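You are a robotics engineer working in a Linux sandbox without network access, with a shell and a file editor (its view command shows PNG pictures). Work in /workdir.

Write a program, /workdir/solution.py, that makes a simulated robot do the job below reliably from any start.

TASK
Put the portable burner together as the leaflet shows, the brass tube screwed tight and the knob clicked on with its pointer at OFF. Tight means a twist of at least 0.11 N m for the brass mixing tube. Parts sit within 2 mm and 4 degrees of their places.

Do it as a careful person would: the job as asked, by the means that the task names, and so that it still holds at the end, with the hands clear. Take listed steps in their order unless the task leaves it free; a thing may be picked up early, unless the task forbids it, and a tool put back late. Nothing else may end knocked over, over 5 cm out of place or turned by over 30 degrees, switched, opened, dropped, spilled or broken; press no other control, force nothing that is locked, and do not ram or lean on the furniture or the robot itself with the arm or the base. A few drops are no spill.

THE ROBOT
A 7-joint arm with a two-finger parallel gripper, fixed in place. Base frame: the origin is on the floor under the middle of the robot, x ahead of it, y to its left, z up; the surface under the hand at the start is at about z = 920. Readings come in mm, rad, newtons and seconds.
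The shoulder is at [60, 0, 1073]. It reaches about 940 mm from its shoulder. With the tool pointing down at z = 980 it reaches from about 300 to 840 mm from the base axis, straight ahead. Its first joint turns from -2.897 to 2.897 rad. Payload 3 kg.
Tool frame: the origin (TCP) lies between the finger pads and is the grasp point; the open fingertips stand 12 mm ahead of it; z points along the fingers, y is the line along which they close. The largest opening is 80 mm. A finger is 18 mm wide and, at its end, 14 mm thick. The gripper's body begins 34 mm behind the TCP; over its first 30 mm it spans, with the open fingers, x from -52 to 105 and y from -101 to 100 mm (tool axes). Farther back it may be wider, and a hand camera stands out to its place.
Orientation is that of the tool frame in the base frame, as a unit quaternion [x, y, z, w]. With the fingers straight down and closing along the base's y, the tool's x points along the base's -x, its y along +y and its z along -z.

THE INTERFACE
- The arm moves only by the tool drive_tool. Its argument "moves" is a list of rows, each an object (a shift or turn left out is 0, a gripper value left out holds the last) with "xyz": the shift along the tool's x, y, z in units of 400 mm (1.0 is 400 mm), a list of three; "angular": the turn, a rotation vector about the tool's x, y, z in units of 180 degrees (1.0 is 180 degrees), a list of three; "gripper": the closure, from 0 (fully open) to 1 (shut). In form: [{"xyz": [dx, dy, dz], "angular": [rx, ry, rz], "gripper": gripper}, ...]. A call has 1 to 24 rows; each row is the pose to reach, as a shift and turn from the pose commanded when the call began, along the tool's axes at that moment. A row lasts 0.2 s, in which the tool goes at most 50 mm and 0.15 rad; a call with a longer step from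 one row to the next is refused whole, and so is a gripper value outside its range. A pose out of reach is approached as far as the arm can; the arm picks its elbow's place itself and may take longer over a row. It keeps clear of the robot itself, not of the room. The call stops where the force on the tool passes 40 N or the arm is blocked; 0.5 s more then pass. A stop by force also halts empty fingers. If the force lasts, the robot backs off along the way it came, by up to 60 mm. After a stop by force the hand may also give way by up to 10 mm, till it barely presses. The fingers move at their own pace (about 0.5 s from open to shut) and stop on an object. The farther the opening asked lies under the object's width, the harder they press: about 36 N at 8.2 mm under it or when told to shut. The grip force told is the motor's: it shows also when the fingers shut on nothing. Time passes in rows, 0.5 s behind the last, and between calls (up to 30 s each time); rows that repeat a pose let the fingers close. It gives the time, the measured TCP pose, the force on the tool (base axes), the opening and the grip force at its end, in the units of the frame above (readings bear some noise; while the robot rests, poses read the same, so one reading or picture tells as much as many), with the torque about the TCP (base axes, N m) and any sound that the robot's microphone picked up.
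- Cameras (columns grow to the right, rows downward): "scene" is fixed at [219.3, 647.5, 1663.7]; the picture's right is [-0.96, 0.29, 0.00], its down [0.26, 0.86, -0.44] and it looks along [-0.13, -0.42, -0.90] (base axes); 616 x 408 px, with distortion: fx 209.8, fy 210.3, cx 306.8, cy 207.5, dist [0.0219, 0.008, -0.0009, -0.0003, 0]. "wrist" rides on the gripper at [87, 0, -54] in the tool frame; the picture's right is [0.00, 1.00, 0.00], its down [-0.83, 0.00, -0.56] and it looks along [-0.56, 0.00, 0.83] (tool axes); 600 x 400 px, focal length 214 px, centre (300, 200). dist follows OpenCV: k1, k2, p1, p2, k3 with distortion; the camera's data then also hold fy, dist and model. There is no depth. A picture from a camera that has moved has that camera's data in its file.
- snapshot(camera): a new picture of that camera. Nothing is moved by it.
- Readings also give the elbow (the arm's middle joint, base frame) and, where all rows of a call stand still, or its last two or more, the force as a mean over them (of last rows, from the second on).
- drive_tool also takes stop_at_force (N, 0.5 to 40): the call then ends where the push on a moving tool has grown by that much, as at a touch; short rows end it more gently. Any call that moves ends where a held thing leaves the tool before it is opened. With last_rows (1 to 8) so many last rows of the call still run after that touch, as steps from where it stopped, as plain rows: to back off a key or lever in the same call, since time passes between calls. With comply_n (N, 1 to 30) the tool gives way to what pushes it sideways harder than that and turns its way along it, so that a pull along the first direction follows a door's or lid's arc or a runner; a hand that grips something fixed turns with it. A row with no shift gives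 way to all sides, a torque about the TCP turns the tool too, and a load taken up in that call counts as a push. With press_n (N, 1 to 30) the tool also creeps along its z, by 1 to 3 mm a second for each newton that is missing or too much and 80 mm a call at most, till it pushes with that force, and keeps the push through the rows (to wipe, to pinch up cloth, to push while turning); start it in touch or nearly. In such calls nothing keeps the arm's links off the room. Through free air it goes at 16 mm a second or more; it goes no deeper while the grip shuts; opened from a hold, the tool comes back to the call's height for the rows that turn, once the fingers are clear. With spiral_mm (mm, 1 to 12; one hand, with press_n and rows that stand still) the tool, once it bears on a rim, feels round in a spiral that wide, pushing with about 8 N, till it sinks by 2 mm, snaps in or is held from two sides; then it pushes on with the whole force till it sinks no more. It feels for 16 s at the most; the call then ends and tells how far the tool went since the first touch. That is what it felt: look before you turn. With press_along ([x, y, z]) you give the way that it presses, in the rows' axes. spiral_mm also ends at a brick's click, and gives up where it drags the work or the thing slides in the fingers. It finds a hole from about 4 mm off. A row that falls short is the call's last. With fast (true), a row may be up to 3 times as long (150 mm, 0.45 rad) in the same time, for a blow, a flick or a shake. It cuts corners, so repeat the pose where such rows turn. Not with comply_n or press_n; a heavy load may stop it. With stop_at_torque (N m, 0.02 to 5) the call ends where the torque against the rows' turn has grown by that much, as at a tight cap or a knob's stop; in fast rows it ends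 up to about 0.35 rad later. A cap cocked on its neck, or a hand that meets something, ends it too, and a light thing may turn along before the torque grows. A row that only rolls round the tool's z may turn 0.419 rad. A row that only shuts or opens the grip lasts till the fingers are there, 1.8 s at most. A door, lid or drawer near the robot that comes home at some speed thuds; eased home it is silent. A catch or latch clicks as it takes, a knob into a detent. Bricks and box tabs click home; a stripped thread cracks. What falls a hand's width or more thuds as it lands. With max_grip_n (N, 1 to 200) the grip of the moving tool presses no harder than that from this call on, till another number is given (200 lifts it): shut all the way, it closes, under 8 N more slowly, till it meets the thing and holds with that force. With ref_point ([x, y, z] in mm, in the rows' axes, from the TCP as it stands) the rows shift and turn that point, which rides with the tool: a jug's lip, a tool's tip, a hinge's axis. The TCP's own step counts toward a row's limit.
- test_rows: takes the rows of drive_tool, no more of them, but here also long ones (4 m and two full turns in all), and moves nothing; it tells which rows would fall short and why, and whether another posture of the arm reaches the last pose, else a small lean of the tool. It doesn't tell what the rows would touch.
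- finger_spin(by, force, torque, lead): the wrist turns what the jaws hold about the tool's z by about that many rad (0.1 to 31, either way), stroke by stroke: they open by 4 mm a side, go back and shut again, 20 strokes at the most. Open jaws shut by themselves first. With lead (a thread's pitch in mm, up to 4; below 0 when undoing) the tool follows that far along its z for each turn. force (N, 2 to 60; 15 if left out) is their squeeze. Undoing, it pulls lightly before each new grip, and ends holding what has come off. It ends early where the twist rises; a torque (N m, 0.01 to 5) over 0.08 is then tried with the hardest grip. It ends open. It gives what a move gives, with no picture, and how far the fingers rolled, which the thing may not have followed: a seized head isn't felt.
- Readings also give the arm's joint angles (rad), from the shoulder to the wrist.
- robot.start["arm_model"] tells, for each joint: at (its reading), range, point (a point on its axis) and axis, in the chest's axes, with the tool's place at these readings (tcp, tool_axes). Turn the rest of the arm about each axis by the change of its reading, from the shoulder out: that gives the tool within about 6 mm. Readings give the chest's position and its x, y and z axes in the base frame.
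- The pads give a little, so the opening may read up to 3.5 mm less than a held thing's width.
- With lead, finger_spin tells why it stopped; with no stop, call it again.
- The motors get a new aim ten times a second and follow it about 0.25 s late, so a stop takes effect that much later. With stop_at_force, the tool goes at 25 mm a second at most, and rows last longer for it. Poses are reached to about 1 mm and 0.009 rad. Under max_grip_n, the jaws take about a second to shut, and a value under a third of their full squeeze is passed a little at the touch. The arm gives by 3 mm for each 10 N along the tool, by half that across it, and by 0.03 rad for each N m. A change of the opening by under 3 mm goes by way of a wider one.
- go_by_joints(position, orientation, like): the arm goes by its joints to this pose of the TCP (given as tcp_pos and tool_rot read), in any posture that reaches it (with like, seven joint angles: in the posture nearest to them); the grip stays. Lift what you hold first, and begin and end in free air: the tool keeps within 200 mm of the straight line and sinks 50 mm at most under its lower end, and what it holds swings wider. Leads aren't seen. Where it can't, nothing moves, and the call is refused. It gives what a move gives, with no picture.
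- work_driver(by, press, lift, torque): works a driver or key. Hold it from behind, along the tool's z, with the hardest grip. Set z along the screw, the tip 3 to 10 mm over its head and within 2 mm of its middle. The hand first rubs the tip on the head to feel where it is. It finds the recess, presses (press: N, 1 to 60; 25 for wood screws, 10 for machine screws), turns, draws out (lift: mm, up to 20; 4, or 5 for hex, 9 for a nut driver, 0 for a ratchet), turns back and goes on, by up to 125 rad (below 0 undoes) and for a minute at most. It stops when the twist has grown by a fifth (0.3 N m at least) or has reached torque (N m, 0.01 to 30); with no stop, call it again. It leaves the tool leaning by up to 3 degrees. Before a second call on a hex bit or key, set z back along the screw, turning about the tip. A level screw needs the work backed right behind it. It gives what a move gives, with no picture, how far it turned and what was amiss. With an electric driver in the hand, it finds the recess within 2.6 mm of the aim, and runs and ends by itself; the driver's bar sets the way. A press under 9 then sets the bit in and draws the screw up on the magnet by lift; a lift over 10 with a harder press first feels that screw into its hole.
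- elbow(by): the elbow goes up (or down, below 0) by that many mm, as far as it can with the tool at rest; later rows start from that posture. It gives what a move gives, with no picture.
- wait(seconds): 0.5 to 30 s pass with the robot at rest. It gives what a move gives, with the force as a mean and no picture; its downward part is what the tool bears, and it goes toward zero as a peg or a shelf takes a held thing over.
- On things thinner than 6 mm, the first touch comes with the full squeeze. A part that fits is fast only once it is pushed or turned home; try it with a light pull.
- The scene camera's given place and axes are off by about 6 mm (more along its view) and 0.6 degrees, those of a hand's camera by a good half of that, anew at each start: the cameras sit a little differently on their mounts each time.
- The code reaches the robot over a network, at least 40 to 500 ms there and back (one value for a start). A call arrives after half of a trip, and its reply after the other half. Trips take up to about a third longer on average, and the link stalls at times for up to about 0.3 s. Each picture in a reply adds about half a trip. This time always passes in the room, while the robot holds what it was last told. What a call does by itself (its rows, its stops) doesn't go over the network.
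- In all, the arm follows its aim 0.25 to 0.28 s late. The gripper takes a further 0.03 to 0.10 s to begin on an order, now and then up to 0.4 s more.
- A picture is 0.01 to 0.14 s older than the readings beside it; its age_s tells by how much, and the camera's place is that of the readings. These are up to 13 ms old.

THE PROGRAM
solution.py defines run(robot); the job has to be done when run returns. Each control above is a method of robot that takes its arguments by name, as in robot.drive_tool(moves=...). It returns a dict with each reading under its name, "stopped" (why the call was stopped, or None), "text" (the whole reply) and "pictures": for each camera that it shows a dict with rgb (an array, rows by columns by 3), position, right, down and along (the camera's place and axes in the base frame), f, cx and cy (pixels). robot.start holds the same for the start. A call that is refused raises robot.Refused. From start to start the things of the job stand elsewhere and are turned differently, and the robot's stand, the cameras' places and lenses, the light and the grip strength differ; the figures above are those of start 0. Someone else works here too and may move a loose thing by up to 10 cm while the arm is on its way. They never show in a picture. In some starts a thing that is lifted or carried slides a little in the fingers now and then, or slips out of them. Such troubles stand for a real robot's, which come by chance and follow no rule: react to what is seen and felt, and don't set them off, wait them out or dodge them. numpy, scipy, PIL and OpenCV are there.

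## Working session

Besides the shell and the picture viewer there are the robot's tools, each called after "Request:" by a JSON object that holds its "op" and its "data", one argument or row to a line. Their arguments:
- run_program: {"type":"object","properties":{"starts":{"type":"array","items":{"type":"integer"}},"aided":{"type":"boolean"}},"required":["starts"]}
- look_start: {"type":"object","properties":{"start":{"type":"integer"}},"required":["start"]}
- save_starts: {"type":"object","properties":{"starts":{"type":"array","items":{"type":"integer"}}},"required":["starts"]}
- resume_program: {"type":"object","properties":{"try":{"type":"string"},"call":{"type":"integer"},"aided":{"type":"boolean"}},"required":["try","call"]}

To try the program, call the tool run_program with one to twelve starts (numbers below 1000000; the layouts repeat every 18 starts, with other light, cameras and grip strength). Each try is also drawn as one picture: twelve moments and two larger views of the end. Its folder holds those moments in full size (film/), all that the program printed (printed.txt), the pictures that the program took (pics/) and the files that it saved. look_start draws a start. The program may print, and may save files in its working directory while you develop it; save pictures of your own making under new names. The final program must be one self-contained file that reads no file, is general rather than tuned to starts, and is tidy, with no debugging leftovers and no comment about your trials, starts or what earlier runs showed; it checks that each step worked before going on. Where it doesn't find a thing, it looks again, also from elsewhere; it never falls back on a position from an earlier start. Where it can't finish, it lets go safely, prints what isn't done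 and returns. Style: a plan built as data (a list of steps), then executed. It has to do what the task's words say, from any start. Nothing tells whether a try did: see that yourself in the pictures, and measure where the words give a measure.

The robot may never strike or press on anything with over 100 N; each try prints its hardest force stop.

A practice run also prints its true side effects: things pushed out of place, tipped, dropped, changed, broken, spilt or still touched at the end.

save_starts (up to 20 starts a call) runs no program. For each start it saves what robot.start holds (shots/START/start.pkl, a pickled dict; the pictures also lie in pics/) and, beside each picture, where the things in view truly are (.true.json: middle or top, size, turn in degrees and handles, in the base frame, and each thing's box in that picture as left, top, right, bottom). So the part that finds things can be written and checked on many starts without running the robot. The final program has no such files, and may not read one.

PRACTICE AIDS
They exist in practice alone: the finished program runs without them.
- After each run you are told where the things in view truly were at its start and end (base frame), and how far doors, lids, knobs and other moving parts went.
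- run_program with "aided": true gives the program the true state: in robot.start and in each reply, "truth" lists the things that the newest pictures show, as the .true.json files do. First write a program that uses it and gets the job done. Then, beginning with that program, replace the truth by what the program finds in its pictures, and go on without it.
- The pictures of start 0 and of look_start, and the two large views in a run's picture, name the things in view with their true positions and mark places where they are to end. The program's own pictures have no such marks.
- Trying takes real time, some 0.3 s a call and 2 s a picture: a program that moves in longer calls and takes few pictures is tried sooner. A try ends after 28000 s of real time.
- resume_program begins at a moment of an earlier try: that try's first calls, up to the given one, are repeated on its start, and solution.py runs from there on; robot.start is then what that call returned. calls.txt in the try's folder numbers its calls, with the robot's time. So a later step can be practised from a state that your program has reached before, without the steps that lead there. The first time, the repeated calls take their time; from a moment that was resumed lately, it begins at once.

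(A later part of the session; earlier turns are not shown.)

```bash
cd /workdir; ls; wc -l src/*; cat dev/mk.sh; cat src/00_head.py src/15_models.py
```

```text
dev
pics
runs
shots
solution.py
src
src_018
src_020
src_022
src_024
src_028
src_030
src_031
start0
tools_view.py
v
   93 src/00_head.py
   29 src/05_paint.py
  120 src/10_solids.py
  213 src/15_models.py
  164 src/20_vision.py
  130 src/22_search.py
   37 src/25_relief.py
  162 src/27_scene.py
  144 src/30_arm.py
  140 src/35_plan.py
   51 src/45_steps.py
  479 src/50_job.py
 1762 total
#!/bin/bash
cd /workdir; cat src/*.py dev/log.py "$@" > solution.py; python3 -m pyflakes solution.py 2>/dev/null; python3 -c "import ast;ast.parse(open('solution.py').read())"
"""Puts the portable burner together as its leaflet shows.

Every part is found by fitting its outline to the hand camera's pictures, is
measured again in the fingers, set down by feel and checked in its place.
Lengths are in mm, angles in degrees, poses are 4 x 4 matrices.
"""
import re
from contextlib import suppress
from copy import copy
from dataclasses import dataclass, replace

import cv2
import numpy as np
from scipy import ndimage
from scipy.spatial.transform import Rotation


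class Setback(Exception):
    """Something went wrong that another attempt may put right."""


class Stuck(Exception):
    """The job can't be finished."""


# ---------------------------------------------------------------- poses

def pose(xyz=(0, 0, 0), turn=(0, 0, 0)):
    """A shift and a rotation vector in degrees, as a matrix."""
    T = np.eye(4)
    T[:3, :3] = Rotation.from_rotvec(np.radians(turn)).as_matrix()
    T[:3, 3] = xyz
    return T


def flat(x, y, z, yaw=0.0):
    return pose((x, y, z), (0, 0, yaw))


def inv(T):
    return np.linalg.inv(T)


def apply(T, points):
    return np.asarray(points, float) @ T[:3, :3].T + T[:3, 3]


def turn_of(T):
    return np.degrees(Rotation.from_matrix(T[:3, :3]).as_rotvec())


def yaw_of(T):
    return np.degrees(np.arctan2(T[1, 0], T[0, 0]))


def tilt_of(T):
    return np.degrees(np.arccos(np.clip(T[2, 2], -1, 1)))


def askew(T):
    """Whether none of a pose's axes is upright."""
    return abs(T[2, :3]).max() < 0.99


def wrap(angle):
    return (angle + 180) % 360 - 180


def unit(v):
    v = np.asarray(v, float)
    return v / np.maximum(np.linalg.norm(v, axis=-1, keepdims=True), 1e-9)


def heading(angle):
    a = np.radians(angle)
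    return np.stack([np.cos(a), np.sin(a), 0 * a], -1)


def shifted(T, by):
    return pose(by) @ T


def bearing_in(A, B):
    """The way from pose A to pose B, about A's z."""
    x, y, _ = apply(inv(A), B[:3, 3])
    return np.degrees(np.arctan2(y, x))


def apart(A, B):
    """The level distance between two poses."""
    return np.linalg.norm(A[:2, 3] - B[:2, 3])


# ---------------------------------------------------------------- the hand

CAMERA_ON_TOOL = pose((86.45, 0, -53.8), (0, -34.2, 0)) @ pose(turn=(0, 0, 90))
POINT_DOWN = pose(turn=(0, 180, 0))
SHOULDER = np.array([60.0, 0, 1073])
FINGERTIP = 12.0


def gripper_shape(gap):
    """What the hand hides in its own camera's pictures, with a little to spare."""
    finger = [(-1, 13), (15.5, 13), (17, -6), (28, -22), (28, -36), (12, -36), (10, -20), (-1, -7)]
    finger = np.add(finger, (gap / 2, 0))
    return [Plate(finger, 22, HIDDEN, flat(0, 0, 0, side)) for side in (90, -90)] + [
        block(-30, 24, 220, -100, -31, HIDDEN)]


def box_points(xs, ys, zs, spacing=6):
    """A lattice of points on the faces of a box."""
    axes = [np.linspace(low, high, int((high - low) / spacing) + 2) for low, high in (xs, ys, zs)]
    points = np.stack(np.meshgrid(*axes), -1).reshape(-1, 3)
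    return points[((points == points.min(0)) | (points == points.max(0))).any(1)]


def finger_points(gap):
    one = np.concatenate([box_points((-9, 9), (gap / 2, gap / 2 + thick), zs)
                          for thick, zs in ((14, (-6, 12)), (20, (-14, -6)), (26, (-34, -14)))])
    return np.concatenate([one, one * (1, -1, 1)])


HAND_POINTS = np.concatenate([
    box_points((-18, 18), (-101, 101), (-52, -34), 8),    # body
    box_points((-22, 22), (-101, 101), (-75, -52), 12),
    box_points((-31, 31), (-101, 101), (-105, -75), 20),
    box_points((-52, -22), (-16, 16), (-80, -44), 8),     # box on its back
    box_points((22, 75), (-8, 8), (-90, -62), 8),         # camera's arm
    box_points((69, 109), (-14, 14), (-75, -48), 8),      # camera
    box_points((80, 100), (-14, 14), (-48, -38), 8),
    rim_points([disc(46, -270, -100, HIDDEN)], 12)])      # wrist


RIGHTING = (90, 70, 110, 50, 45, 40)    # the leans of a hold that takes a part up from its side and stands it upright


def end_for_end(height):
    """Turns a round part over in its place."""
    return pose((0, 0, height), (180, 0, 0))


def leaning(lean):
    """The tool's pose with the fingertips at the origin and the hand leaning towards x."""
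    return pose(turn=(0, lean, 0)) @ POINT_DOWN @ pose((0, 0, -FINGERTIP))


def from_above(spot, yaws=(0, 180)):
    """Poses of the tool with the fingertips reaching down to a spot."""
    return [flat(*spot, yaw) @ pose((0, 0, 9 * abs(heading(lean)[1]))) @ leaning(lean)
            for lean in sorted(range(-30, 31, 5), key=abs) for yaw in yaws]


def from_aside(spot, turn=0, leans=(90, 70, 110), depth=1.6, faces=(90, 270)):
    """Poses of the tool across a part that lies on its side, with the fingertips that deep past a spot."""
    return [pose(spot, (0, turn, 0)) @ flat(0, 0, 0, face)
            @ pose((9 * abs(heading(lean)[0]) - depth, 0, -6.4 * heading(2 * lean)[1]))
            @ leaning(lean) @ flat(0, 0, 0, roll)
            for lean in leans for face in faces for roll in (0, 180)]


def canted(z, cant):
    """Poses of the tool over a round part, with one end of the hand raised over what stands beside it."""
    return [pose((0, 0, z), (turn, 0, 0)) @ leaning(lean) @ pose((0, 0, -abs(lean) / 6))
            for turn in (cant, -cant) for lean in (0, 15, -15)]


# Poses of the tool with the end of the shut fingers, or one edge of it, on the origin.
TIPTOES = [leaning(lean) @ pose((-9 * np.sign(lean), 0, 0)) for lean in range(-45, 46, 15)] + [
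    pose(turn=(cant, 0, 0)) @ leaning(0) @ pose((0, 14 * np.sign(cant), 0)) for cant in (-30, -15, 15, 30)]


@dataclass(eq=False)
class Hold:
    """A way to hold a part."""
    grips: list            # the poses that the tool may have in the part's frame
    width: float           # between the pads
    opening: float         # of the fingers as they come down
    release: float         # by how much they open to let go
    shows: bool = False    # whether the camera sees enough of the held part to measure it
    final: bool = True     # whether the part can be fitted while held so
    keyed: bool = False    # whether it has to keep track of a pointer

    def opening_at(self, T):
        """On the case there is no room to open wider than it takes to let go."""
        return self.opening if T[2, 3] < CASE_Z - 1 else self.width + self.release

    def suits(self, gap):
        return max(0.6, self.width - 2.5) < gap < self.width + 2.5


def cylinder_holds(width, height, depth):
    """For a cylinder that stands in a tight spot, lies on its side or stands on its head: across it, or by its ends."""
    on_side = from_aside((0, 0, 16), 0, RIGHTING, depth, (90,)) + from_aside((0, 0, height / 2), 0, (90,), 3, (90,))
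    on_head = from_aside((0, 0, 16), 0, (45,), depth, (90,)) + from_above((0, 0, 12), (0,))[::3] + canted(13, 10)
    across = canted(13, 8) + canted(13, 15) + on_side + [end_for_end(height) @ T for T in on_head]
    by_ends = [pose((0, 0, height / 2), (turn, 0, 0)) @ pose((0, 0, z)) @ leaning(0)
               for turn in (90, -90) for z in (-4, 4.5)]
    return [Hold(grips, span, span + 14, 9, final=False) for grips, span in ((across, width), (by_ends, height))]


def cap_hold(width, height):
    """For a cap that stands in a tight spot or lies on its head."""
    on_head = from_aside((0, 0, 15.5), 0, (54.5,), 12, (90,)) + from_above((0, 0, 2.1), (0,))[:7]
    return Hold(canted(7.5, 8) + [end_for_end(height) @ T for T in on_head], width, width + 14, 10, final=False)


# ---------------------------------------------------------------- the things

TABLE_Z = 920.0
CASE_Z = TABLE_Z + 58
SLOT_ANGLES = (315, 225, 45, 135)
ALL_ROUND = tuple(range(0, 360, 5))
LYING = pose(turn=(-90, 0, 0))


@dataclass(eq=False)
class Kind:
    """A kind of thing: its shape and, if only some of that is to be searched for, that pattern."""
    name: str
    shape: list
    pattern: list = None


@dataclass(eq=False)
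class Part(Kind):
    """A kind of thing that gets picked up. Its frame lies in its foot."""
    holds: list = None
    turns: tuple = ALL_ROUND    # about its z, that leave its body the same
    tumbles: tuple = ()         # the turns after which it can also rest on a flat surface
    perches: tuple = ()         # the turns after which it would fall back onto its foot

    @property
    def height(self):
        return self.shape[0].a[:, 1].max()

    @property
    def rim(self):
        return rim_points(self.shape[:1], 8)

    def ways_to_lie(self, step, tumbles=None):
        """Its poses on a flat surface, around the origin, with yaws that far apart."""
        ways = []
        for tumble in ((0, 0, 0), *self.tumbles) if tumbles is None else tumbles:
            rim = apply(pose(turn=tumble), self.rim)
            centred = pose(-rim.min(0) - np.ptp(rim, axis=0) * (0.5, 0.5, 0), tumble)
            yaws = range(0, 360, 360 if len(self.turns) > 1 and tumble[0] % 180 == 0 else step)
            ways += [flat(0, 0, 0, yaw) @ centred for yaw in yaws]
        return ways


# The case's frame lies in the foot of the jet, with y pointing from the valve stem to the jet.
SLOTS = [block(84.8, 119.3, 16.6, 0.4, 13.3, IRON, flat(0, 0, 0, angle)) for angle in SLOT_ANGLES]
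JET = [Spun([(31, 0), (39, 0), (39, 12), (31, 12)], STEEL), disc(3.4, 0, 13, BRASS)]
HOUSING = [block(-118, 118, 258, TABLE_Z - CASE_Z, 0, STEEL, flat(0, -19, 0))]
OFF_MARK = (0, -90.3, 1)
CASE = Kind("case", SLOTS + JET + HOUSING + [
    Plate([(0, -96.1), (4.5, -87.4), (-4.5, -87.4)], 0.2, RED, flat(0, 0, 0.9) @ LYING),
    Plate(8.6 * heading(np.arange(30, 390, 60))[:, :2], 3.6, BRASS, flat(0, 0, 2.3) @ LYING)], SLOTS + HOUSING)

REST_SLOTS = [flat(78 * sx, 27 * sy, 12, 90 - 90 * sx) for sx in (-1, 1) for sy in (-1, 1)]
REST_BOARD = [block(-100, 100, 89, 0, 12, WOOD)]
REST = Kind("finger rest", REST_BOARD + [block(-21, 21, 23, 0, 13, WOOD, T) for T in REST_SLOTS], REST_BOARD)

LEAFLET = Kind("leaflet", [Plate([(0, 0), (0, 3), (127, 266), (188, 0)], 420, WHITE, flat(0, 0, 0, 90))])
WALL = Kind("wall", [block(0, 400, 3000, 0, 900, BLUE)],
            [block(0, 40, 400, 0, 0.5, BLUE), block(12, 80, 440, 0, 1, HIDDEN)])
HOB = Kind("hob", [block(-600, 300, 185, 0, 58, HIDDEN, flat(0, 107, 0)),
                   block(-600, 300, 400, 0, 230, HIDDEN, flat(0, 400, 0))],
           [block(-200, 200, 40, 0, 4, IRON, flat(0, 20, 0)), block(-220, 220, 80, 0, 5, HIDDEN, flat(0, 52, 0))])

TUBE = Part("brass mixing tube", [Spun([(4, 0), (11, 0), (11, 26.5), (9.5, 28), (4, 28)], [BRASS] * 4 + [BORE])],
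            holds=[Hold(from_above((0, 0, 12), (0,)), 21.4, 38, 10), *cylinder_holds(21.4, 28, 7.5)],
            tumbles=((90, 0, 0), (180, 0, 0)))
DRIP_RING = Part("drip ring", [Spun([(41.8, 0), (75.8, 0), (75.8, 15.8), (72.5, 15.8), (72.5, 3), (44, 3), (44, 7.3),
                                     (41.8, 7.3)], IRON)],
                 holds=[Hold(from_above((0, 73.8, 5.8)), 2, 16, 7, shows=True)])
LARGE_CROWN = Part("large burner crown", [Spun([(28.3, 0), (30.5, 0), (30.5, 6), (48, 6), (48, 24), (43.5, 24),
                                                (43.5, 13), (33.2, 13), (33.2, 24), (28.3, 24)],
                                               [SHADE] * 4 + [RIM] + [SHADE] * 3 + [RIM, SHADE])],
                   holds=[Hold(from_above((0, 37.6, 14)), 20.4, 36, 3.4, shows=True)])
CAP_RING = Part("cap ring", [Spun([(28.7, 6.5), (36, 6.5), (36, 0), (41, 0), (41, 6.5), (48.9, 6.5), (48.9, 12.3),
                                   (47, 14), (28.7, 14)], IRON)],
                holds=[Hold(from_above((0, 38.2, 7)), 21.2, 36, 3.4, shows=True)])
SMALL_CROWN = Part("small burner crown", [disc(17, 0, 28, BRASS)],
                   holds=[Hold(from_above((0, 0, 19), (0,)), 33.6, 48, 8), *cylinder_holds(33.6, 28, 12)],
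                   tumbles=((90, 0, 0), (180, 0, 0)))
SMALL_CAP = Part("small burner cap", [Spun([(0, 0), (11, 0), (11, 7), (18.9, 7), (18.9, 13.4), (17.4, 15), (0, 15)],
                                           IRON)],
                 holds=[Hold(from_above((0, 0, 6), (0,)), 36.7, 51, 8), cap_hold(36.7, 15)],
                 tumbles=((180, 0, 0),), perches=((75, 0, 0),))
WOK_FINGER = Part("wok support finger", [Plate([(-12.8, 0), (12.8, 0), (12.8, 82.5), (11.3, 83.8), (2.4, 83.8),
                                                (-57, 64.4), (-57, 58.3), (-10.5, 58.3), (-7.6, 55.3), (-12.8, 13)],
                                               7.7, IRON)],
                  holds=[Hold(from_above((-2, 0, 58)), 8, 22, 12),
                         Hold(from_aside((-22.1, 0, 61), 0, RIGHTING), 69.8, 80, 10, shows=True),
                         Hold(from_aside((1.3, 0, 35)), 23, 38, 12, shows=True),
                         Hold(from_aside((-32, 0, 65.5), -99), 17, 32, 12, shows=True)],
                  turns=(0,), tumbles=((90, 0, 0), (-90, 0, 0), (0, -53, 0)))
POINTER_TOP = 22.6
KNOB_BODY = [Spun([(0, 0), (17.8, 0), (17.8, 20.2), (16.3, 21.7), (0, 21.7)], IRON)]
KNOB = Part("gas knob", KNOB_BODY + [block(0.2, 16.1, 4.8, 21.6, POINTER_TOP, WHITE)], KNOB_BODY,
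            holds=[Hold(from_above((0, 0, 11), ALL_ROUND), 35, 49, 9, keyed=True), *cylinder_holds(35, 21.7, 12)],
            tumbles=((90, 0, 0), (180, 0, 0)))
SMALL_PARTS = (TUBE, SMALL_CROWN, SMALL_CAP, KNOB)
```

```bash
cd /workdir; cat src/30_arm.py src/35_plan.py
```

```text
# ---------------------------------------------------------------- moving the arm

REACH, FOLDED = 706, 230    # the greatest and the least stretch
BOWL = 72 * unit(box_points((-1, 1), (-1, 1), (-1, 0), 0.6) - (0, 0, 0.3))


def tool_down(xyz, yaw):
    return flat(*xyz, yaw) @ POINT_DOWN


def tool_yaw(T):
    """The way the hand faces, seen from above: from its camera towards its fingers."""
    return yaw_of(T @ POINT_DOWN)


def bearing(T):
    return bearing_in(pose(SHOULDER), T)


def wrist_turn(T):
    """The hand's yaw against the line from the shoulder; the last joint allows -119 to 209."""
    return wrap(tool_yaw(T) - bearing(T) - 45) + 45


def stretch(T):
    """How far the wrist's middle joint is from the shoulder."""
    along, across = apply(inv(T), SHOULDER)[2] + 210, np.hypot(*apply(inv(T), SHOULDER)[:2])
    return np.hypot(along, across - 88)


def forearm_points(T):
    """The forearm's end, which bulges to the left and comes low when the hand leans that way or backward."""
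    left = unit(np.cross(heading(bearing(T)) - (0, 0, 0.27), T[:3, 2]))
    wrist = apply(T, (0, 0, -210)) - 88 * np.cross(T[:3, 2], left)
    return np.concatenate([wrist + BOWL, wrist + 80 * left + BOWL])


def at_height(T, z):
    """The pose straight above T, leaning outward as far as the arm needs to get there."""
    for lean in range(0, 40, 2):
        above = pose(turn=lean * heading(bearing(T) - 90)) @ T
        above[:3, 3] = *T[:2, 3], z
        if stretch(above) < REACH - 10:
            break
    return above


def line(start, goal, pace):
    """Poses along a straight line, gentle at both ends, turning the way the wrist allows."""
    spin = wrist_turn(goal) - wrist_turn(start) + wrap(bearing(goal) - bearing(start))
    lean = turn_of(flat(0, 0, 0, -spin) @ goal @ inv(start))
    way = goal[:3, 3] - start[:3, 3]
    need = max(np.linalg.norm(way) / pace, (abs(spin) + np.linalg.norm(lean)) / 8.3)
    count = 1
    while (steps := np.minimum(np.minimum(np.arange(count), np.arange(count)[::-1]) + 1, 3) / 3).sum() < need:
        count += 1
    poses = []
    for share in np.cumsum(steps) / steps.sum():
        T = flat(0, 0, 0, share * spin) @ pose(turn=share * lean) @ start
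        T[:3, 3] = start[:3, 3] + share * way
        poses.append(T)
    return poses


class Arm:
    """The robot, driven by poses in the base frame."""

    def __init__(self, robot):
        self.robot = robot
        self.mount = np.eye(4)    # the camera's true pose against the given one
        self.offsets = []         # the camera's given places on the tool, against the usual one
        self.catch = None         # the last sound of a catch: "snap" as it takes, "pop" as it lets go
        self.note(robot.start)
        self.aim = self.goal = self.pose

    def listen(self, reply):
        for word in re.findall("snap|pop", str(reply.get("heard"))):
            self.catch = word
        return reply

    def note(self, reply):
        self.reply, self.gap = reply, reply["finger_gap"]
        self.pose = pose(reply["tcp_pos"])
        self.pose[:3, :3] = Rotation.from_quat(reply["tool_rot"]).as_matrix()
        return self.listen(reply)

    def ask(self, control, **arguments):
        try:
            return self.note(getattr(self.robot, control)(**arguments))
        except self.robot.Refused as refusal:
            raise Setback(refusal) from None

    def drive(self, poses, gap=None, **options):
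        """Runs through the poses in one call; tells whether it was stopped."""
        rows = []
        for T in poses:
            step = inv(self.aim) @ T
            rows.append({"xyz": (step[:3, 3] / 400).tolist(), "angular": (turn_of(step) / 180).tolist()})
            if gap is not None:
                rows[-1]["gripper"] = float(np.clip(1 - gap / 80, 0, 1))
        reply = self.ask("drive_tool", moves=rows, **options)
        off = inv(poses[-1]) @ self.pose
        lost = reply["stopped"] or "press_n" in options or np.linalg.norm(off[:3, 3]) > 2.5
        trust = 0.7 if np.linalg.norm(step[:3, 3]) > 60 else 0.35
        self.aim = self.pose if lost else poses[-1] @ pose(trust * off[:3, 3], trust * turn_of(off))
        return bool(reply["stopped"])

    def move(self, goal, pace=42, gap=None, **options):
        """Goes straight to the goal at up to pace mm a row; tells whether it was stopped."""
        self.goal, poses = goal, line(self.aim, goal, pace) + [goal]
        while poses:
            if self.drive(poses[:24], gap, **options):
                return True
            poses = line(self.aim, goal, pace) + [goal] if len(poses) > 24 else []
        return False

    def lift(self, by, pace=42, **options):
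        return self.move(shifted(self.aim, (0, 0, by)), pace, **options)

    def settle(self, goal):
        """Makes up for what the arm still lacks of a pose that it has nearly reached."""
        for _ in range(2):
            way, turn = (goal - self.aim)[:3, 3], turn_of(goal @ inv(self.aim))
            if np.linalg.norm(way * (1, 1, 0.4)) > 0.25 or np.linalg.norm(turn) > 0.3:
                self.move(goal, 10)

    def open_to(self, gap):
        self.drive([self.aim], gap)

    def call(self, control, **arguments):
        """Uses one of the robot's own controls."""
        reply = self.ask(control, **arguments)
        self.aim = self.pose
        return reply

    def look(self):
        """Takes a picture; its camera's place tells the tool's pose more finely than the readings do."""
        picture = self.listen(self.robot.snapshot(camera="wrist"))["pictures"]["wrist"]
        self.offsets.append((inv(self.pose) @ given_pose(picture) - CAMERA_ON_TOOL)[:3, 3])
        off = np.mean(self.offsets, 0)
        self.pose = given_pose(picture) @ inv(shifted(CAMERA_ON_TOOL, off * (abs(off) > 0.8)))
        return View(picture, self.mount, self.pose, self.gap)


# ---------------------------------------------------------------- choosing grasps and routes

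HOVER = 40    # over a part or a seat, for the last look before going down
DETOUR = 8    # what it costs to set a part down on its way and grip it anew
LEGS = 4      # how often a part is gripped on its way, at the most
FRONT = -165  # in the case's frame: up to this y there is sure to be counter
ALIKE = np.c_[np.full((3, 3), 0.3), (25, 25, 200)]    # by how much two poses may differ and count as the same try


@dataclass
class Grasp:
    cost: float
    thing: Thing
    hold: Hold
    grip: np.ndarray    # the tool in the part's frame
    turn: np.ndarray    # of the part's frame as it is picked up
    seat: Thing         # the part as it will be set down

    @property
    def opening(self):
        return self.hold.opening_at(self.thing.pose)

    def tool(self, height=0):
        return raised(self.thing.pose @ self.turn @ self.grip, height)


def raised(tool, height):
    """A pose over that of the tool, on a way along the pads."""
    return shifted(tool, height * unit((0, 0, 1) - tool[2, 1] * tool[:3, 1]))


def strain(relief, tool, mishaps=()):
    """How awkward a pose of the tool is: for the wrist, the arm's reach, the room around the hand and by experience."""
    lean, out = 180 - tilt_of(tool), stretch(shifted(tool, (0, 0, HOVER / 2)))
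    if lean > 55 or not -100 < wrist_turn(tool) < 190 or not FOLDED < out < REACH:
        return np.inf
    body = np.concatenate([apply(tool, HAND_POINTS), forearm_points(tool)])
    room = min(relief.room(body).min(), body[:, 2].min() - TABLE_Z)
    awkward = ((wrist_turn(tool) - 40) / 120) ** 2 + max(0, stretch(shifted(tool, (0, 0, HOVER))) - 675, 290 - out) / 8
    failures = sum((abs(tool - T)[:3] < ALIKE).all() for T in mishaps)
    return 50 / room + awkward + lean ** 2 / 200 + 20 * max(0, failures - 1) if room >= 2 else np.inf


def settled(stop):
    """A part at a stop once it is let go: from a perch it falls onto its foot."""
    return Thing(stop.kind, flat(*stop.pose[:2, 3], TABLE_Z)) if askew(stop.pose) else stop


def choose_grasp(scene, thing, seat, stops=()):
    """The easiest way to take a thing towards its seat: straight there, or by way of some of the stops."""
    relief, unbuilt = Relief(scene.bodies(thing)), Relief(scene.bodies(thing, *scene.riders(scene.case)))
    ways = [(hold, grip) for hold in thing.kind.holds for grip in hold.grips]
    turns = [flat(0, 0, 0, turn) for turn in thing.kind.turns]

    def cost(place, grip, fingers):
        """At the seat, the fingers needn't keep away from the parts that are fitted around it."""
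        tool = place.pose @ grip
        if tool[2, 2] > -0.5:
            return np.inf
        points = apply(tool, fingers)
        rooms = [each.room(points).min() for each in (unbuilt, unbuilt if place is seat else relief)]
        if not rooms[0] or points[:, 2].min() < TABLE_Z + 1:
            return np.inf
        if abs(tool[2, 1]) > 0.02 and strain(relief, raised(tool, HOVER)) == np.inf:
            return np.inf
        return strain(relief, tool, scene.mishaps) + sum(15 / max(room, 0.5) for room in rooms)

    def costs(places, gap):
        """By place and way: the cost with the part turned as suits best, and which turn that is."""
        fingers = {hold: finger_points(gap(hold)) for hold in thing.kind.holds}
        return np.array([[min((cost(place, turn @ grip, fingers[hold]), k)
                              for k, turn in enumerate(turns[:1] if hold.keyed else turns))
                          for hold, grip in ways] for place in places]).transpose(2, 0, 1)

    starts, ends = [thing, *map(settled, stops)], [seat, *stops]
    picking, pick_turns = np.concatenate([costs([start], lambda hold: hold.opening_at(start.pose))
                                          for start in starts], 1)
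    placing, place_turns = costs(ends, lambda hold: hold.width + hold.release)
    placing[0, [not hold.final for hold, _ in ways]] = np.inf
    onward = np.array([0] + [np.inf] * len(stops))
    for _ in range(LEGS):
        totals = picking[:, None] + placing + onward[:, None]    # by start, end and way
        onward[1:] = DETOUR + totals[1:].min((1, 2))
    end, way = np.unravel_index(totals[0].argmin(), totals[0].shape)
    placed = Thing(thing.kind, ends[end].place @ turns[int(place_turns[end, way])], ends[end].on)
    return Grasp(totals[0].min(), thing, *ways[way], turns[int(pick_turns[0, way])], placed)


def openness(relief, place):
    """How much room the hand has around a place that a part rests on, and how well it reaches there."""
    around = [radius * heading(ALL_ROUND) + (0, 0, z) for radius, z in ((25, 5), (50, 5), (50, 45), (100, 45))]
    out = np.linalg.norm((place - SHOULDER)[:2])
    return relief.room(place + np.concatenate(around)).mean() - max(0, out - 620, 360 - out) / 20


def choose_drag(scene, thing):
    """The tool's poses that slide a part to a more open place with the shut fingertips on its top, or None."""
    kind, relief = thing.kind, Relief(scene.bodies(thing))
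    rim, fingers, axis = apply(thing.pose, kind.rim), finger_points(0), thing.pose[:3, 2]
    spot = apply(thing.pose @ kind.holds[0].grips[0], (0, 0, FINGERTIP))
    foot, top = np.array([*spot[:2], rim[:, 2].min()]), np.array([*spot[:2], rim[:, 2].max()])
    rolls = len(kind.turns) > 1 and abs(axis[2]) < 0.5

    def clear(tool):
        return relief.room(apply(tool, fingers)).all() and strain(relief, tool) < np.inf

    ways = [unit(sign * axis * (1, 1, 0)) for sign in (1, -1)] if rolls else heading(ALL_ROUND[::3])
    paths = [np.outer(np.arange(10, far + 1, 10), way) for way in ways for far in range(20, 121, 20)]
    front = min(FRONT, apply(inv(scene.case.pose), foot)[1] - 5)
    paths = [path for path in paths if (abs(relief.fall(rim + path[:, None]) - 12) < 15).all()
             and apply(inv(scene.case.pose), foot + path[-1])[1] > front]
    tools = [flat(*top, yaw) @ tip for tip in TIPTOES for yaw in ALL_ROUND[::3]]
    tools = sorted(filter(clear, tools), key=lambda tool: strain(relief, tool, scene.mishaps))
    for path in sorted(paths, key=lambda path: len(path) / 20 - openness(relief, foot + path[-1])):
        if openness(relief, foot + path[-1]) > openness(relief, foot) + 0.5:
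            for tool in tools:
                if all(clear(shifted(tool, step)) for step in path[::-2]):
                    return tool, shifted(tool, path[-1])
    return None


def choose_route(relief, points, start, goal, hub):
    """The corners of a way up, across and down that keeps the points, in the tool's frame, clear of everything."""
    def inward(T):
        way = (hub[:3, 3] - T[:3, 3]) * (1, 1, 0)
        return shifted(T, unit(way) * min(130, np.linalg.norm(way)))

    best, route = np.inf, None
    for z in range(1040, 1260, 25):
        first, last = at_height(start, max(z, start[2, 3])), at_height(goal, max(z, goal[2, 3]))
        for middle in ([], [inward(first)], [inward(last)], [inward(first), inward(last)]):
            corners = [first] + middle + [last]
            poses = [T for a, b in zip(corners, corners[1:]) for T in line(a, b, 30)]
            rooms = np.array([relief.room(np.concatenate([apply(T, points), forearm_points(T)])).min() for T in poses])
            cost = ((20 - rooms) ** 2).sum() / 20 + 1000 * (rooms == 0).sum() + 3 * len(middle) + z / 50
            if rooms[2:].all() and cost < best and all(-110 < wrist_turn(T) < 200 for T in middle):
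                best, route = cost, corners + [goal]
    return route and [b for a, b in zip([start] + route, route) if not np.allclose(a, b, atol=0.01)]
```

```bash
cd /workdir; cat src/45_steps.py src/50_job.py
```

```text
# ---------------------------------------------------------------- the plan

@dataclass(eq=False)
class Step:
    part: Part
    seat: np.ndarray          # in the case's frame
    finish: str = "let_go"    # the method of Job that takes over once the part is set down
    proud: float = 0          # how far over its seat the part rests till it is made fast
    covered: bool = True      # whether later parts come to lie over it

    def accepts(self, off):
        """Whether the part sits right with this pose in its seat's frame; one with play has to be nearer."""
        turned = self.part in (WOK_FINGER, KNOB) and abs(yaw_of(off)) > 3.2
        return np.hypot(*off[:2, 3]) < (1.6 if self.finish == "centre" else 2) and tilt_of(off) < 3 and not turned


PLAN = [
    Step(TUBE, flat(0, 0, 4), "screw_tight", proud=4),
    Step(DRIP_RING, flat(0, 0, 0), "centre"),
    Step(LARGE_CROWN, flat(0, 0, 4)),
    Step(CAP_RING, flat(0, 0, 22), "centre"),
    Step(SMALL_CROWN, flat(0, 0, 20)),
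    Step(SMALL_CAP, flat(0, 0, 42), covered=False),
    *(Step(WOK_FINGER, flat(0, 0, 0, angle) @ pose((102, 0, 0)), covered=False) for angle in SLOT_ANGLES),
    Step(KNOB, flat(0, -118, 2, 90), "click_on", proud=12, covered=False),
]

# Free places on the case, at whose edge the hand has room to lean over and right a small part.
LEDGES = [flat(x, -124, 0) for x in (-75, 75)]

# Where the hand looks from: x and y in the case's frame, the height, and the yaw against the case's y.
OUTLOOKS = {"left": (-400, -110, 1230, 0), "middle": (0, -110, 1230, 0),
            "right": (210, -110, 1230, 0), "side": (130, 30, 1200, -60)}
CLOSE_LOOKS = [(0, 0, 1090, yaw) for yaw in (-55, 55, 165)]

# What is looked for first in which pictures: within which x and y of the case's frame, how finely, at which yaws.
LEFT, RIGHT = ("left",), ("right", "side")
SEARCHES = [
    (WALL, RIGHT, (330, 620), (0, 0), 4, range(-16, 17, 2)),
    (LEAFLET, RIGHT, (40, 340), (100, 420), 8, range(-32, 33, 4)),
    (REST, RIGHT, (130, 440), (-180, 300), 8, range(-90, 90, 8)),
    (HOB, LEFT, (-440, -440), (-20, 320), 4, range(-16, 17, 2)),
    *((part, LEFT, (-780, -130), (-280, 160), 3, (0,)) for part in (DRIP_RING, LARGE_CROWN, CAP_RING)),
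    *((part, RIGHT, (-60, 500), (-280, 340), 3, (0,)) for part in (SMALL_CROWN, TUBE, KNOB, SMALL_CAP)),
]

# The places that are gone through for a thing that isn't near where it should be, in the case's frame.
SWEEP = [(0, -20), (240, -100), (440, -100), (280, 170), (20, 200), (-240, -60), (-460, -60), (-680, -60)]
SIDES = (0, 70, -70)    # the hand's yaws for looking at a place


# ---------------------------------------------------------------- doing the job

ATTEMPTS = 8
NEAR = 17     # over a seat, where a part is still clear of it

# The ways in which a part may slide in the fingers, and in which a wok support finger may tip in a slot.
SLIDES = [pose((x, 0, z), (0, turn, 0)) for x in (0, -4, 4) for z in (0, 4) for turn in (0, -10, 10)]
TIPS = [pose((x, 0, z), (0, turn, 0)) for x, z, turn in ((0, 0, 0), (3, 4, -20), (-3, 4, 20), (10, 10, -51))]


class Job:
    def __init__(self, robot):
        self.arm, self.scene = Arm(robot), Scene()
        self.case = self.scene.case
        self.done = {}        # the thing that each finished step has fitted
        self.amiss = []       # a step for each time that its part was seen to sit wrong
        self.vacated = []     # the places on the counter that parts were taken from
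        self.hold = self.source = None    # how the held part is held, and where it came from

    # ------------------------------------------------------------ getting about

    @property
    def held(self):
        return next(iter(self.scene.riders(self.arm)), None)

    def outlook(self, x, y, z, yaw):
        return tool_down(apply(self.case.pose, (x, y, z - CASE_Z)), yaw_of(self.case.pose) + 90 + yaw)

    @property
    def hub(self):
        return self.outlook(*OUTLOOKS["middle"])

    def go(self, goal, *pace, **options):
        if self.arm.move(goal, *pace, **options):
            raise Setback(self.arm.reply["stopped"].split(";")[0])

    def travel(self, goal, gap=None):
        """Goes up, across and down to the goal, clear of everything; the fingers open to gap on the way across."""
        arm, held = self.arm, self.held
        points = [HAND_POINTS, finger_points(arm.gap), finger_points(gap or arm.gap)]
        if held:
            points.append(apply(held.place, held.kind.rim))
        route = choose_route(Relief(self.scene.bodies(held)), np.concatenate(points), arm.pose, goal, self.hub)
        if route is None:
            raise Setback("there is no free way")
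        for corner in route:
            self.go(corner, gap=gap if apart(corner, arm.pose) > 3 or corner is route[-1] else None)
        if abs(arm.reply["joint angles"][2]) > 0.7 and goal[2, 3] > 1080:
            arm.call("elbow", by=150)

    # ------------------------------------------------------------ finding things

    def sight_case(self):
        """Finds the case by its four slots, and its front by the red mark."""
        arm, start = self.arm, self.arm.pose
        frame = flat(*start[:3, 3])
        for turn in (0, 45, -45, 90, 0):
            view = arm.look()
            goal = tool_down(start[:3, 3] + (0, 0, 80), tool_yaw(start) + turn)
            if self.scene.search(self.case, [view], frame, (-250, 450), (-480, 480), 8, range(0, 90, 6), 0.35):
                T = turn_to_mark([view], self.case.pose)
                if T is not None:
                    return self.case.put(T)
                goal = tool_down((*self.case.pose[:2, 3] - (110, 0), start[2, 3]), turn)
            self.go(goal)
        raise Stuck("the case is not in sight")

    def calibrate(self):
        """Fits the case and the camera's seat on the hand to pictures from all round."""
        views = []
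        for outlook in (OUTLOOKS["middle"], *CLOSE_LOOKS):
            self.go(self.outlook(*outlook))
            views.append(self.arm.look())
            if len(views) == 1:
                self.refit_case(views, 8)
        found = fit(views, CASE.shape, self.case.pose, [6, 6, 0, 0, 0, 3], (), (10, 8, 6, 4, 3, 2, 2, 2),
                    mount_slack=[3, 3, 5, 0.5, 0.5, 0.5])
        if found.share < 0.7:
            raise Setback("the case doesn't fit its pictures")
        self.case.put(found.pose)
        self.arm.mount = self.arm.mount @ found.mount

    def survey(self):
        """Finds the case, then the parts and what stands around them."""
        self.sight_case()
        self.calibrate()
        for nearer in (0, 40):
            views = {}
            for kind, names, *where in SEARCHES:
                thing = self.scene.of(kind)[0]
                for name in names:
                    if name not in views and not thing.known:
                        self.go(self.outlook(*np.add(OUTLOOKS[name], (0, 0, -nearer, nearer / 2))))
                        views[name] = self.arm.look()
                if not thing.known:
                    self.scene.search(thing, [views[name] for name in names], self.case.pose, *where)

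    def refit_case(self, views, slack=3):
        """Follows the case if it has been nudged; tells whether it shows about where it was."""
        found = self.scene.judge(self.case, views, self.case.pose, slack)
        if found.share > SURE:
            self.case.put(found.pose)
        return found.share > SURE

    def look_at(self, place, side, z=1150):
        relief, inward = Relief(self.scene.bodies(self.held)), unit((self.hub - place)[:3, 3] * (1, 1, 0))
        spots = [flat(*place[:2, 3], z + rise) @ pose(by * inward) for by in range(40, 700, 40) for rise in (0, 60)]
        tools = [tool_down(spot[:3, 3], bearing(spot) + side) for spot in spots]
        self.travel(min(tools, key=lambda T: strain(relief, T) + apart(T, place) / 60 + (T[2, 3] - z) / 15))
        return self.arm.look()

    def confirm(self, thing):
        """Takes a near look at a small part, to see which way it lies; tells whether the thing is there."""
        if thing.kind in SMALL_PARTS:
            self.scene.examine(thing, [self.look_at(thing.pose, side, thing.pose[2, 3] + 90) for side in SIDES])
        return thing.known

    def find(self, thing, places):
        """Looks for a thing around these places, from one side after another; tells whether it was found."""
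        scene, small, views = self.scene, isinstance(thing.kind, Part), [[] for _ in places]
        step, yaws = (3, (0,)) if small else (8, range(-90, 90, 6) if thing.place is None else range(-42, 43, 6))
        for side in SIDES:
            for place, taken in zip(places, views):
                taken.append(self.look_at(place, side))
                frame = flat(*place[:3, 3], 0 if thing.place is None else yaw_of(thing.pose))
                if (thing.kind is not WOK_FINGER
                        and scene.search(thing, taken, frame, (-150, 150), (-150, 150), step, yaws)
                        and self.confirm(thing)):
                    return True
        seats = [self.case.pose @ step.seat for step in PLAN if step.part is thing.kind]
        if thing.kind is WOK_FINGER:
            seats = [slot @ tip for slot in seats + [scene.rest.pose @ slot for slot in REST_SLOTS] for tip in TIPS]
        return small and any(scene.search_fallen(thing, taken, place, tilts, seats) and self.confirm(thing)
                             for tilts in (LEVEL, ASKEW) for place, taken in zip(places, views))

    def locate(self, thing):
        """Makes sure that a thing's place is known, if need be by going through the whole counter."""
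        if thing.on:
            self.locate(thing.on)
        sweep = [self.case.pose @ pose((x, y, 0)) for x, y in SWEEP]
        if not (thing.known or self.find(thing, thing.leads) or self.find(thing, sweep)):
            raise Stuck(f"the {thing.kind.name} is not to be seen")

    def doubts(self, view, place):
        """The loose things near a place that don't show in a view where they were."""
        loose = [thing for thing in self.scene.around(place, 220) if thing.on is None]
        judged = [(thing, self.scene.judge(thing, [view], thing.pose)) for thing in loose]
        return [thing for thing, found in judged
                if found.count > 2 * FEW and (found.share < 0.4 or apart(found.pose, thing.pose) > 6)]

    # ------------------------------------------------------------ picking up

    def stops(self, thing):
        """Ways to set a part down at the most open of the places that have come free."""
        kind, relief = thing.kind, Relief(self.scene.bodies(thing))
        around = np.concatenate([radius * heading(ALL_ROUND) for radius in (40, 80, 120)])
        spots = sorted(self.vacated, key=lambda T: -relief.room(apply(T, around)).mean())[:2]
        ledges = [self.case.pose @ ledge for ledge in LEDGES if kind in SMALL_PARTS]
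        poses = [spot @ way for spot in spots + ledges for way in kind.ways_to_lie(30) if not askew(way)]
        poses += [spot @ way for spot in spots for way in kind.ways_to_lie(30, kind.perches)]
        return [Thing(kind, T) for T in poses if relief.room(apply(T, kind.rim) + (0, 0, 3)).min() > 0]

    def easiest(self, things, seat):
        """The best grasp on any of the things; if that is an awkward one, a detour is weighed against it."""
        for thing in things:
            self.locate(thing)
        grasp = min((choose_grasp(self.scene, thing, seat) for thing in things), key=lambda grasp: grasp.cost)
        if grasp.cost > 3 * DETOUR:
            grasp = choose_grasp(self.scene, grasp.thing, seat, self.stops(grasp.thing))
        if grasp.cost == np.inf:
            raise Setback("there is no room for the hand")
        return grasp

    def approach(self, things, seat):
        """Goes over the easiest of the things to take to the seat; gives the grasp and a picture."""
        checked = []
        while True:
            grasp = self.easiest(things, seat)
            self.travel(at_height(grasp.tool(HOVER), 1110), grasp.opening)
            view = self.arm.look()
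            doubtful = [thing for thing in self.doubts(view, grasp.tool()) if thing not in checked]
            if not doubtful:
                return grasp, view
            for thing in doubtful:
                thing.lose()
                self.find(thing, thing.leads)
            checked += doubtful

    def pick_up(self, things, seat):
        """Takes the easiest of the things; gives where to set it down: in the seat, or at a stop on the way."""
        arm, scene = self.arm, self.scene
        grasp, above = self.approach(things, seat)
        thing, hold = grasp.thing, grasp.hold
        self.go(grasp.tool(HOVER))
        views = [above, arm.look()]
        found = scene.judge(thing, views if thing.kind is WOK_FINGER else views[1:], thing.pose)
        if found.share < FAINT and thing.on is not self.case:
            carried_off = thing.on and scene.judge(thing.on, views[1:], thing.on.pose).share < 0.4
            (thing.on if carried_off else thing).lose()
            raise Setback("it is not where it was")
        if found.share >= FAINT:
            thing.put(found.pose, thing.on)
        self.go(grasp.tool(HOVER - 20), 12)
        if np.linalg.norm((arm.pose - arm.goal)[:3, 3]) > 8:
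            raise Setback("the arm falls short of it")
        if arm.move(grasp.tool(), 6, stop_at_force=6) and (arm.pose - grasp.tool())[2, 3] > 2:
            thing.lose()
            raise Setback("the fingers met something")
        arm.settle(grasp.tool())
        arm.open_to(0)
        if not hold.suits(arm.gap):
            arm.open_to(grasp.opening)
            thing.lose()
            raise Setback("the fingers didn't close on it")
        self.hold, self.source = hold, copy(thing)
        if thing.pose[2, 3] < TABLE_Z + 1:
            self.vacated.append(flat(*thing.pose[:2, 3], TABLE_Z))
        off = inv(arm.pose) @ grasp.tool()
        thing.place, thing.on = pose(off[:3, 3] * (1, 0, 1), turn_of(off) * (0, 1, 0)) @ inv(grasp.grip), arm
        if not self.draw_up():
            self.let_go(self.source)
            raise Setback("it is caught")
        return grasp.seat

    def draw_up(self):
        """Lifts the held part off what it rests on, unless it is caught there; tells whether it came."""
        caught = self.arm.lift(20, 10, stop_at_force=12)
        if caught:
            self.check_hold()
        return not caught

    def check_hold(self, view=None):
        """Makes sure that the part is still in the fingers, and follows it if it is seen to have slid."""
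        if not self.hold.suits(self.arm.gap):
            raise Setback("it has slipped from the fingers")
        if self.hold.shows:
            self.follow_slide(view or self.arm.look())
        elif view and self.held.kind is not WOK_FINGER:
            self.follow_sag(view)

    def follow_sag(self, view):
        """Of a small part in the fingers the camera can tell how low it hangs, and where a pointer points."""
        held = self.held
        T = turn_to_pointer([view], held.pose) if self.hold.keyed else held.pose
        starts = [shifted(T, (0, 0, -sag)) for sag in (0, 4, 8, 12)]
        others = self.scene.bodies(held)
        found = best_fit([view], held.kind.shape, starts, [0.3, 0.3, 3, 0, 0, 0], others, reaches=(4, 3, 2, 2))
        sag = (T - found.pose)[2, 3]
        held.put(shifted(T, (0, 0, -sag * (sag > 2.5 and found.evidence > FEW))), self.arm)

    def follow_slide(self, view):
        """A large part is fitted anew between the pads."""
        held, others = self.held, self.scene.bodies(self.held)
        for slides in (SLIDES[:1], SLIDES):
            starts = [view.tool @ slide @ held.place for slide in slides]
            found = best_fit([view], held.kind.shape, starts, [3, 0.5, 3, 1, 5, 1], others, frame=view.tool)
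            if found.share > 0.55 and found.count > 2 * FEW:
                way, sight = (found.pose - held.pose)[:3, 3], unit(found.pose[:3, 3] - view.eye)
                turn = turn_of(found.pose @ inv(held.pose))
                if np.linalg.norm(way - 0.7 * sight * (way @ sight)) > 0.7 or np.linalg.norm(turn) > 2:
                    swing = bearing_in(found.pose, view.tool) - bearing_in(held.pose, view.tool)
                    held.put(found.pose @ flat(0, 0, 0, swing * (len(held.kind.turns) > 1)), self.arm)
                return

    # ------------------------------------------------------------ setting down

    def tool_for(self, seat, height=0):
        """The tool's pose that has the held part at a height over a seat."""
        return shifted(seat.pose @ inv(self.held.place), (0, 0, height))

    def miss(self, seat):
        """How far the held part's foot is from a seat, along the base's axes."""
        return (self.held.pose - seat.pose)[:3, 3]

    def press(self, rows, force, **options):
        down = self.arm.aim[:3, :3].T @ (0, 0, -1)
        self.arm.drive([self.arm.aim] * rows, press_n=force, press_along=down.tolist(), **options)

    def bring_over(self, seat):
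        """Carries the held part over a seat, and measures both."""
        for _ in range(3):
            self.travel(self.tool_for(seat, HOVER))
            view = self.arm.look()
            self.check_hold(view)
            if seat.on is None or self.refit_case([view]):
                return
            self.case.lose()
            self.locate(self.case)
        raise Setback("the case doesn't show clearly")

    def touch_down(self, seat):
        """Lowers the held part over a seat till it touches; tells whether it got near."""
        self.bring_over(seat)
        if self.arm.move(self.tool_for(seat, NEAR), 6, stop_at_force=4):
            return False
        self.arm.settle(self.tool_for(seat, NEAR))
        self.arm.lift(-NEAR - 5, 2, stop_at_force=4)
        return True

    def set_down(self, seat, proud):
        """Gets the held part into its seat by feel: with a touch, then a push, then feeling around."""
        for _ in range(2):
            if self.touch_down(seat):
                for rows, options, bound in ((0, {}, 1.8), (8, {}, 1.8), (3, {"spiral_mm": 3}, 3.5)):
                    if rows:
                        self.press(rows, 7, **options)
                    self.check_hold()
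                    if self.miss(seat)[2] < proud + bound:
                        return
            if not self.draw_up():    # the seat has a hold on it
                return
        raise Setback("it doesn't go into its place")

    def put_aside(self, seat):
        held = self.held
        self.touch_down(seat)
        self.press(6, 5)
        self.check_hold()
        self.let_go(seat)
        self.withdraw()
        self.confirm(held)

    # ------------------------------------------------------------ finishing a step

    def let_go(self, seat):
        held = self.held
        self.arm.open_to(self.arm.gap + self.hold.release)
        held.place, held.on = seat.place, seat.on

    def withdraw(self):
        self.go(shifted(self.arm.aim, (0, 0, HOVER)), 10)

    def centre(self, seat):
        """Shifts the held part to the middle of the play that it has in its seat."""
        for bound in np.linspace(0.7, 1.1, 7):
            off = self.miss(seat) * (1, 1, 0)
            if np.linalg.norm(off) < bound:
                break
            self.arm.move(shifted(self.arm.aim, (0, 0, 2.5) - 0.8 * off), 2, stop_at_force=5)
            self.arm.lift(-5, 1.5, stop_at_force=3)
            self.arm.look()
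        self.let_go(seat)

    def screw_tight(self, seat):
        """Stands the hand upright over the tube and spins it down the three turns of its thread."""
        arm, tube = self.arm, self.held
        self.let_go(seat)
        upright = tool_down(apply(seat.pose, (0, 0, 28)), bearing(seat.pose) + 45)
        self.go(upright, 10)
        arm.settle(upright)
        rolled = 0
        for _ in range(3):
            reply = arm.call("finger_spin", by=22, force=20, torque=0.16, lead=1.0)
            rolled += reply["fingers rolled"]
            if "rose to the torque" in reply["text"]:
                break
        else:
            arm.open_to(TUBE.holds[0].opening)
            tube.put(seat.pose @ end_for_end(TUBE.height), self.case)
            raise Setback("it doesn't take the thread, so it may be upside down")
        if rolled < 14:
            arm.call("finger_spin", by=-rolled - 2, force=20, lead=-1.0)
            arm.open_to(TUBE.holds[0].opening)
            tube.put(shifted(seat.pose, (0, 0, 4)), self.case)
            raise Setback("it jams on its thread")

    def click_on(self, seat):
        """Presses the knob down till it is heard to snap on."""
        for rows, force, options in ((10, 11, {}), (3, 8, {"spiral_mm": 3}), (10, 16, {})):
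            self.press(rows, force, **options)
            self.check_hold()
            if self.arm.catch == "snap" and self.miss(seat)[2] < 5:
                return self.let_go(seat)
        if not self.draw_up():
            self.let_go(seat)
        raise Setback("it doesn't click on")

    def check_seats(self, steps, views, least=1):
        """Looks at fitted parts, if in doubt from more sides; a step whose part is seen to sit wrong is undone."""
        sides, doubtful = list(SIDES), dict.fromkeys(steps)
        while doubtful and sides:
            while len(views) < least:
                views.append(self.look_at(self.case.pose, sides.pop(0)))
            least += 1
            self.refit_case(views)
            seen = {step: self.scene.inspect(self.done[step], views) for step in doubtful}
            doubtful = {step: T for step, T in seen.items()
                        if T is None or not step.accepts(inv(self.done[step].pose) @ T)}
        for step, T in doubtful.items():
            self.amiss.append(step)
            if step.part is TUBE or T is not None and self.amiss.count(step) > 2:
                print(f"The {step.part.name} may not sit right.")
            elif T is None:
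                self.done.pop(step).lose()
            else:
                self.done.pop(step).put(T, self.case)
        if any(step not in self.done for step in steps):
            raise Setback("a part doesn't sit right")

    # ------------------------------------------------------------ the steps

    def fit_part(self, step):
        things = [thing for thing in self.scene.of(step.part) if thing not in self.done.values()]
        loose = [thing for thing in things if thing.on is not self.scene.rest][:1]
        for _ in range(LEGS + 2):
            seat = self.pick_up(loose or things, Thing(step.part, step.seat, self.case))
            thing = self.held
            if seat.on is self.case:
                break
            self.put_aside(seat)
            loose = [thing]
        else:
            raise Setback("it can't be gripped as its seat needs")
        self.set_down(seat, step.proud)
        getattr(self, step.finish)(seat)
        self.withdraw()
        self.done[step] = thing
        self.check_seats([step], [] if step.part is WOK_FINGER else [self.arm.look()])

    def free_hand(self):
        """Puts down what is held, or notes along which way it was lost."""
        held = self.held
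        if held and self.hold.suits(self.arm.gap):
            relief = Relief(self.scene.bodies(held))
            seats = [Thing(held.kind, stop.pose @ flat(0, 0, 0, turn))
                     for stop in self.stops(held) or [self.source] for turn in held.kind.turns]
            self.put_aside(min(seats, key=lambda seat: strain(relief, self.tool_for(seat), self.scene.mishaps)))
        elif held:
            way = (held.pose - self.source.pose)[:3, 3] * (1, 1, 0)
            beyond, count = held.pose[:3, 3] + 70 * unit(way), int((np.linalg.norm(way) + 70) / 220 + 1.5)
            held.lose([flat(*at) for at in np.linspace(beyond, self.source.pose[:3, 3], 2 * count + 1)[1::2]])

    def persist(self, action, *arguments):
        """Carries an action out, beginning anew after each setback."""
        for _ in range(ATTEMPTS):
            try:
                self.free_hand()
                return action(*arguments)
            except Setback as setback:
                print(f"Trying again: {setback}.")
                self.scene.mishaps.append(self.arm.goal)
        raise Stuck("too many attempts have failed")

    @property
    def todo(self):
        return [step for step in PLAN if step not in self.done]

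    def advance(self):
        """Does the first step that is open; after the last, looks the whole burner over."""
        if self.todo:
            self.fit_part(self.todo[0])
        if not self.todo:
            self.check_seats([step for step in PLAN if not step.covered], [], least=2)
            if self.arm.catch != "snap":
                del self.done[PLAN[-1]]
                raise Setback("the knob has come loose")

    def leave(self):
        """Takes the hand clear, empty."""
        arm = self.arm
        with suppress(Setback, Stuck):
            self.free_hand()
        with suppress(Setback):
            if self.held:
                arm.lift(TABLE_Z - arm.pose[2, 3], 5, stop_at_force=4)
                arm.open_to(arm.gap + self.hold.release)
            arm.move(at_height(arm.aim, max(arm.aim[2, 3], 1150)), stop_at_force=15)


def run(robot):
    job = Job(robot)
    try:
        job.persist(job.survey)
        while job.todo:
            job.persist(job.advance)
        print("The burner is put together.")
    except Stuck as reason:
        print(f"Stopped: {reason}. Not fitted: " + ", ".join(step.part.name for step in job.todo) + ".")
    job.leave()
```

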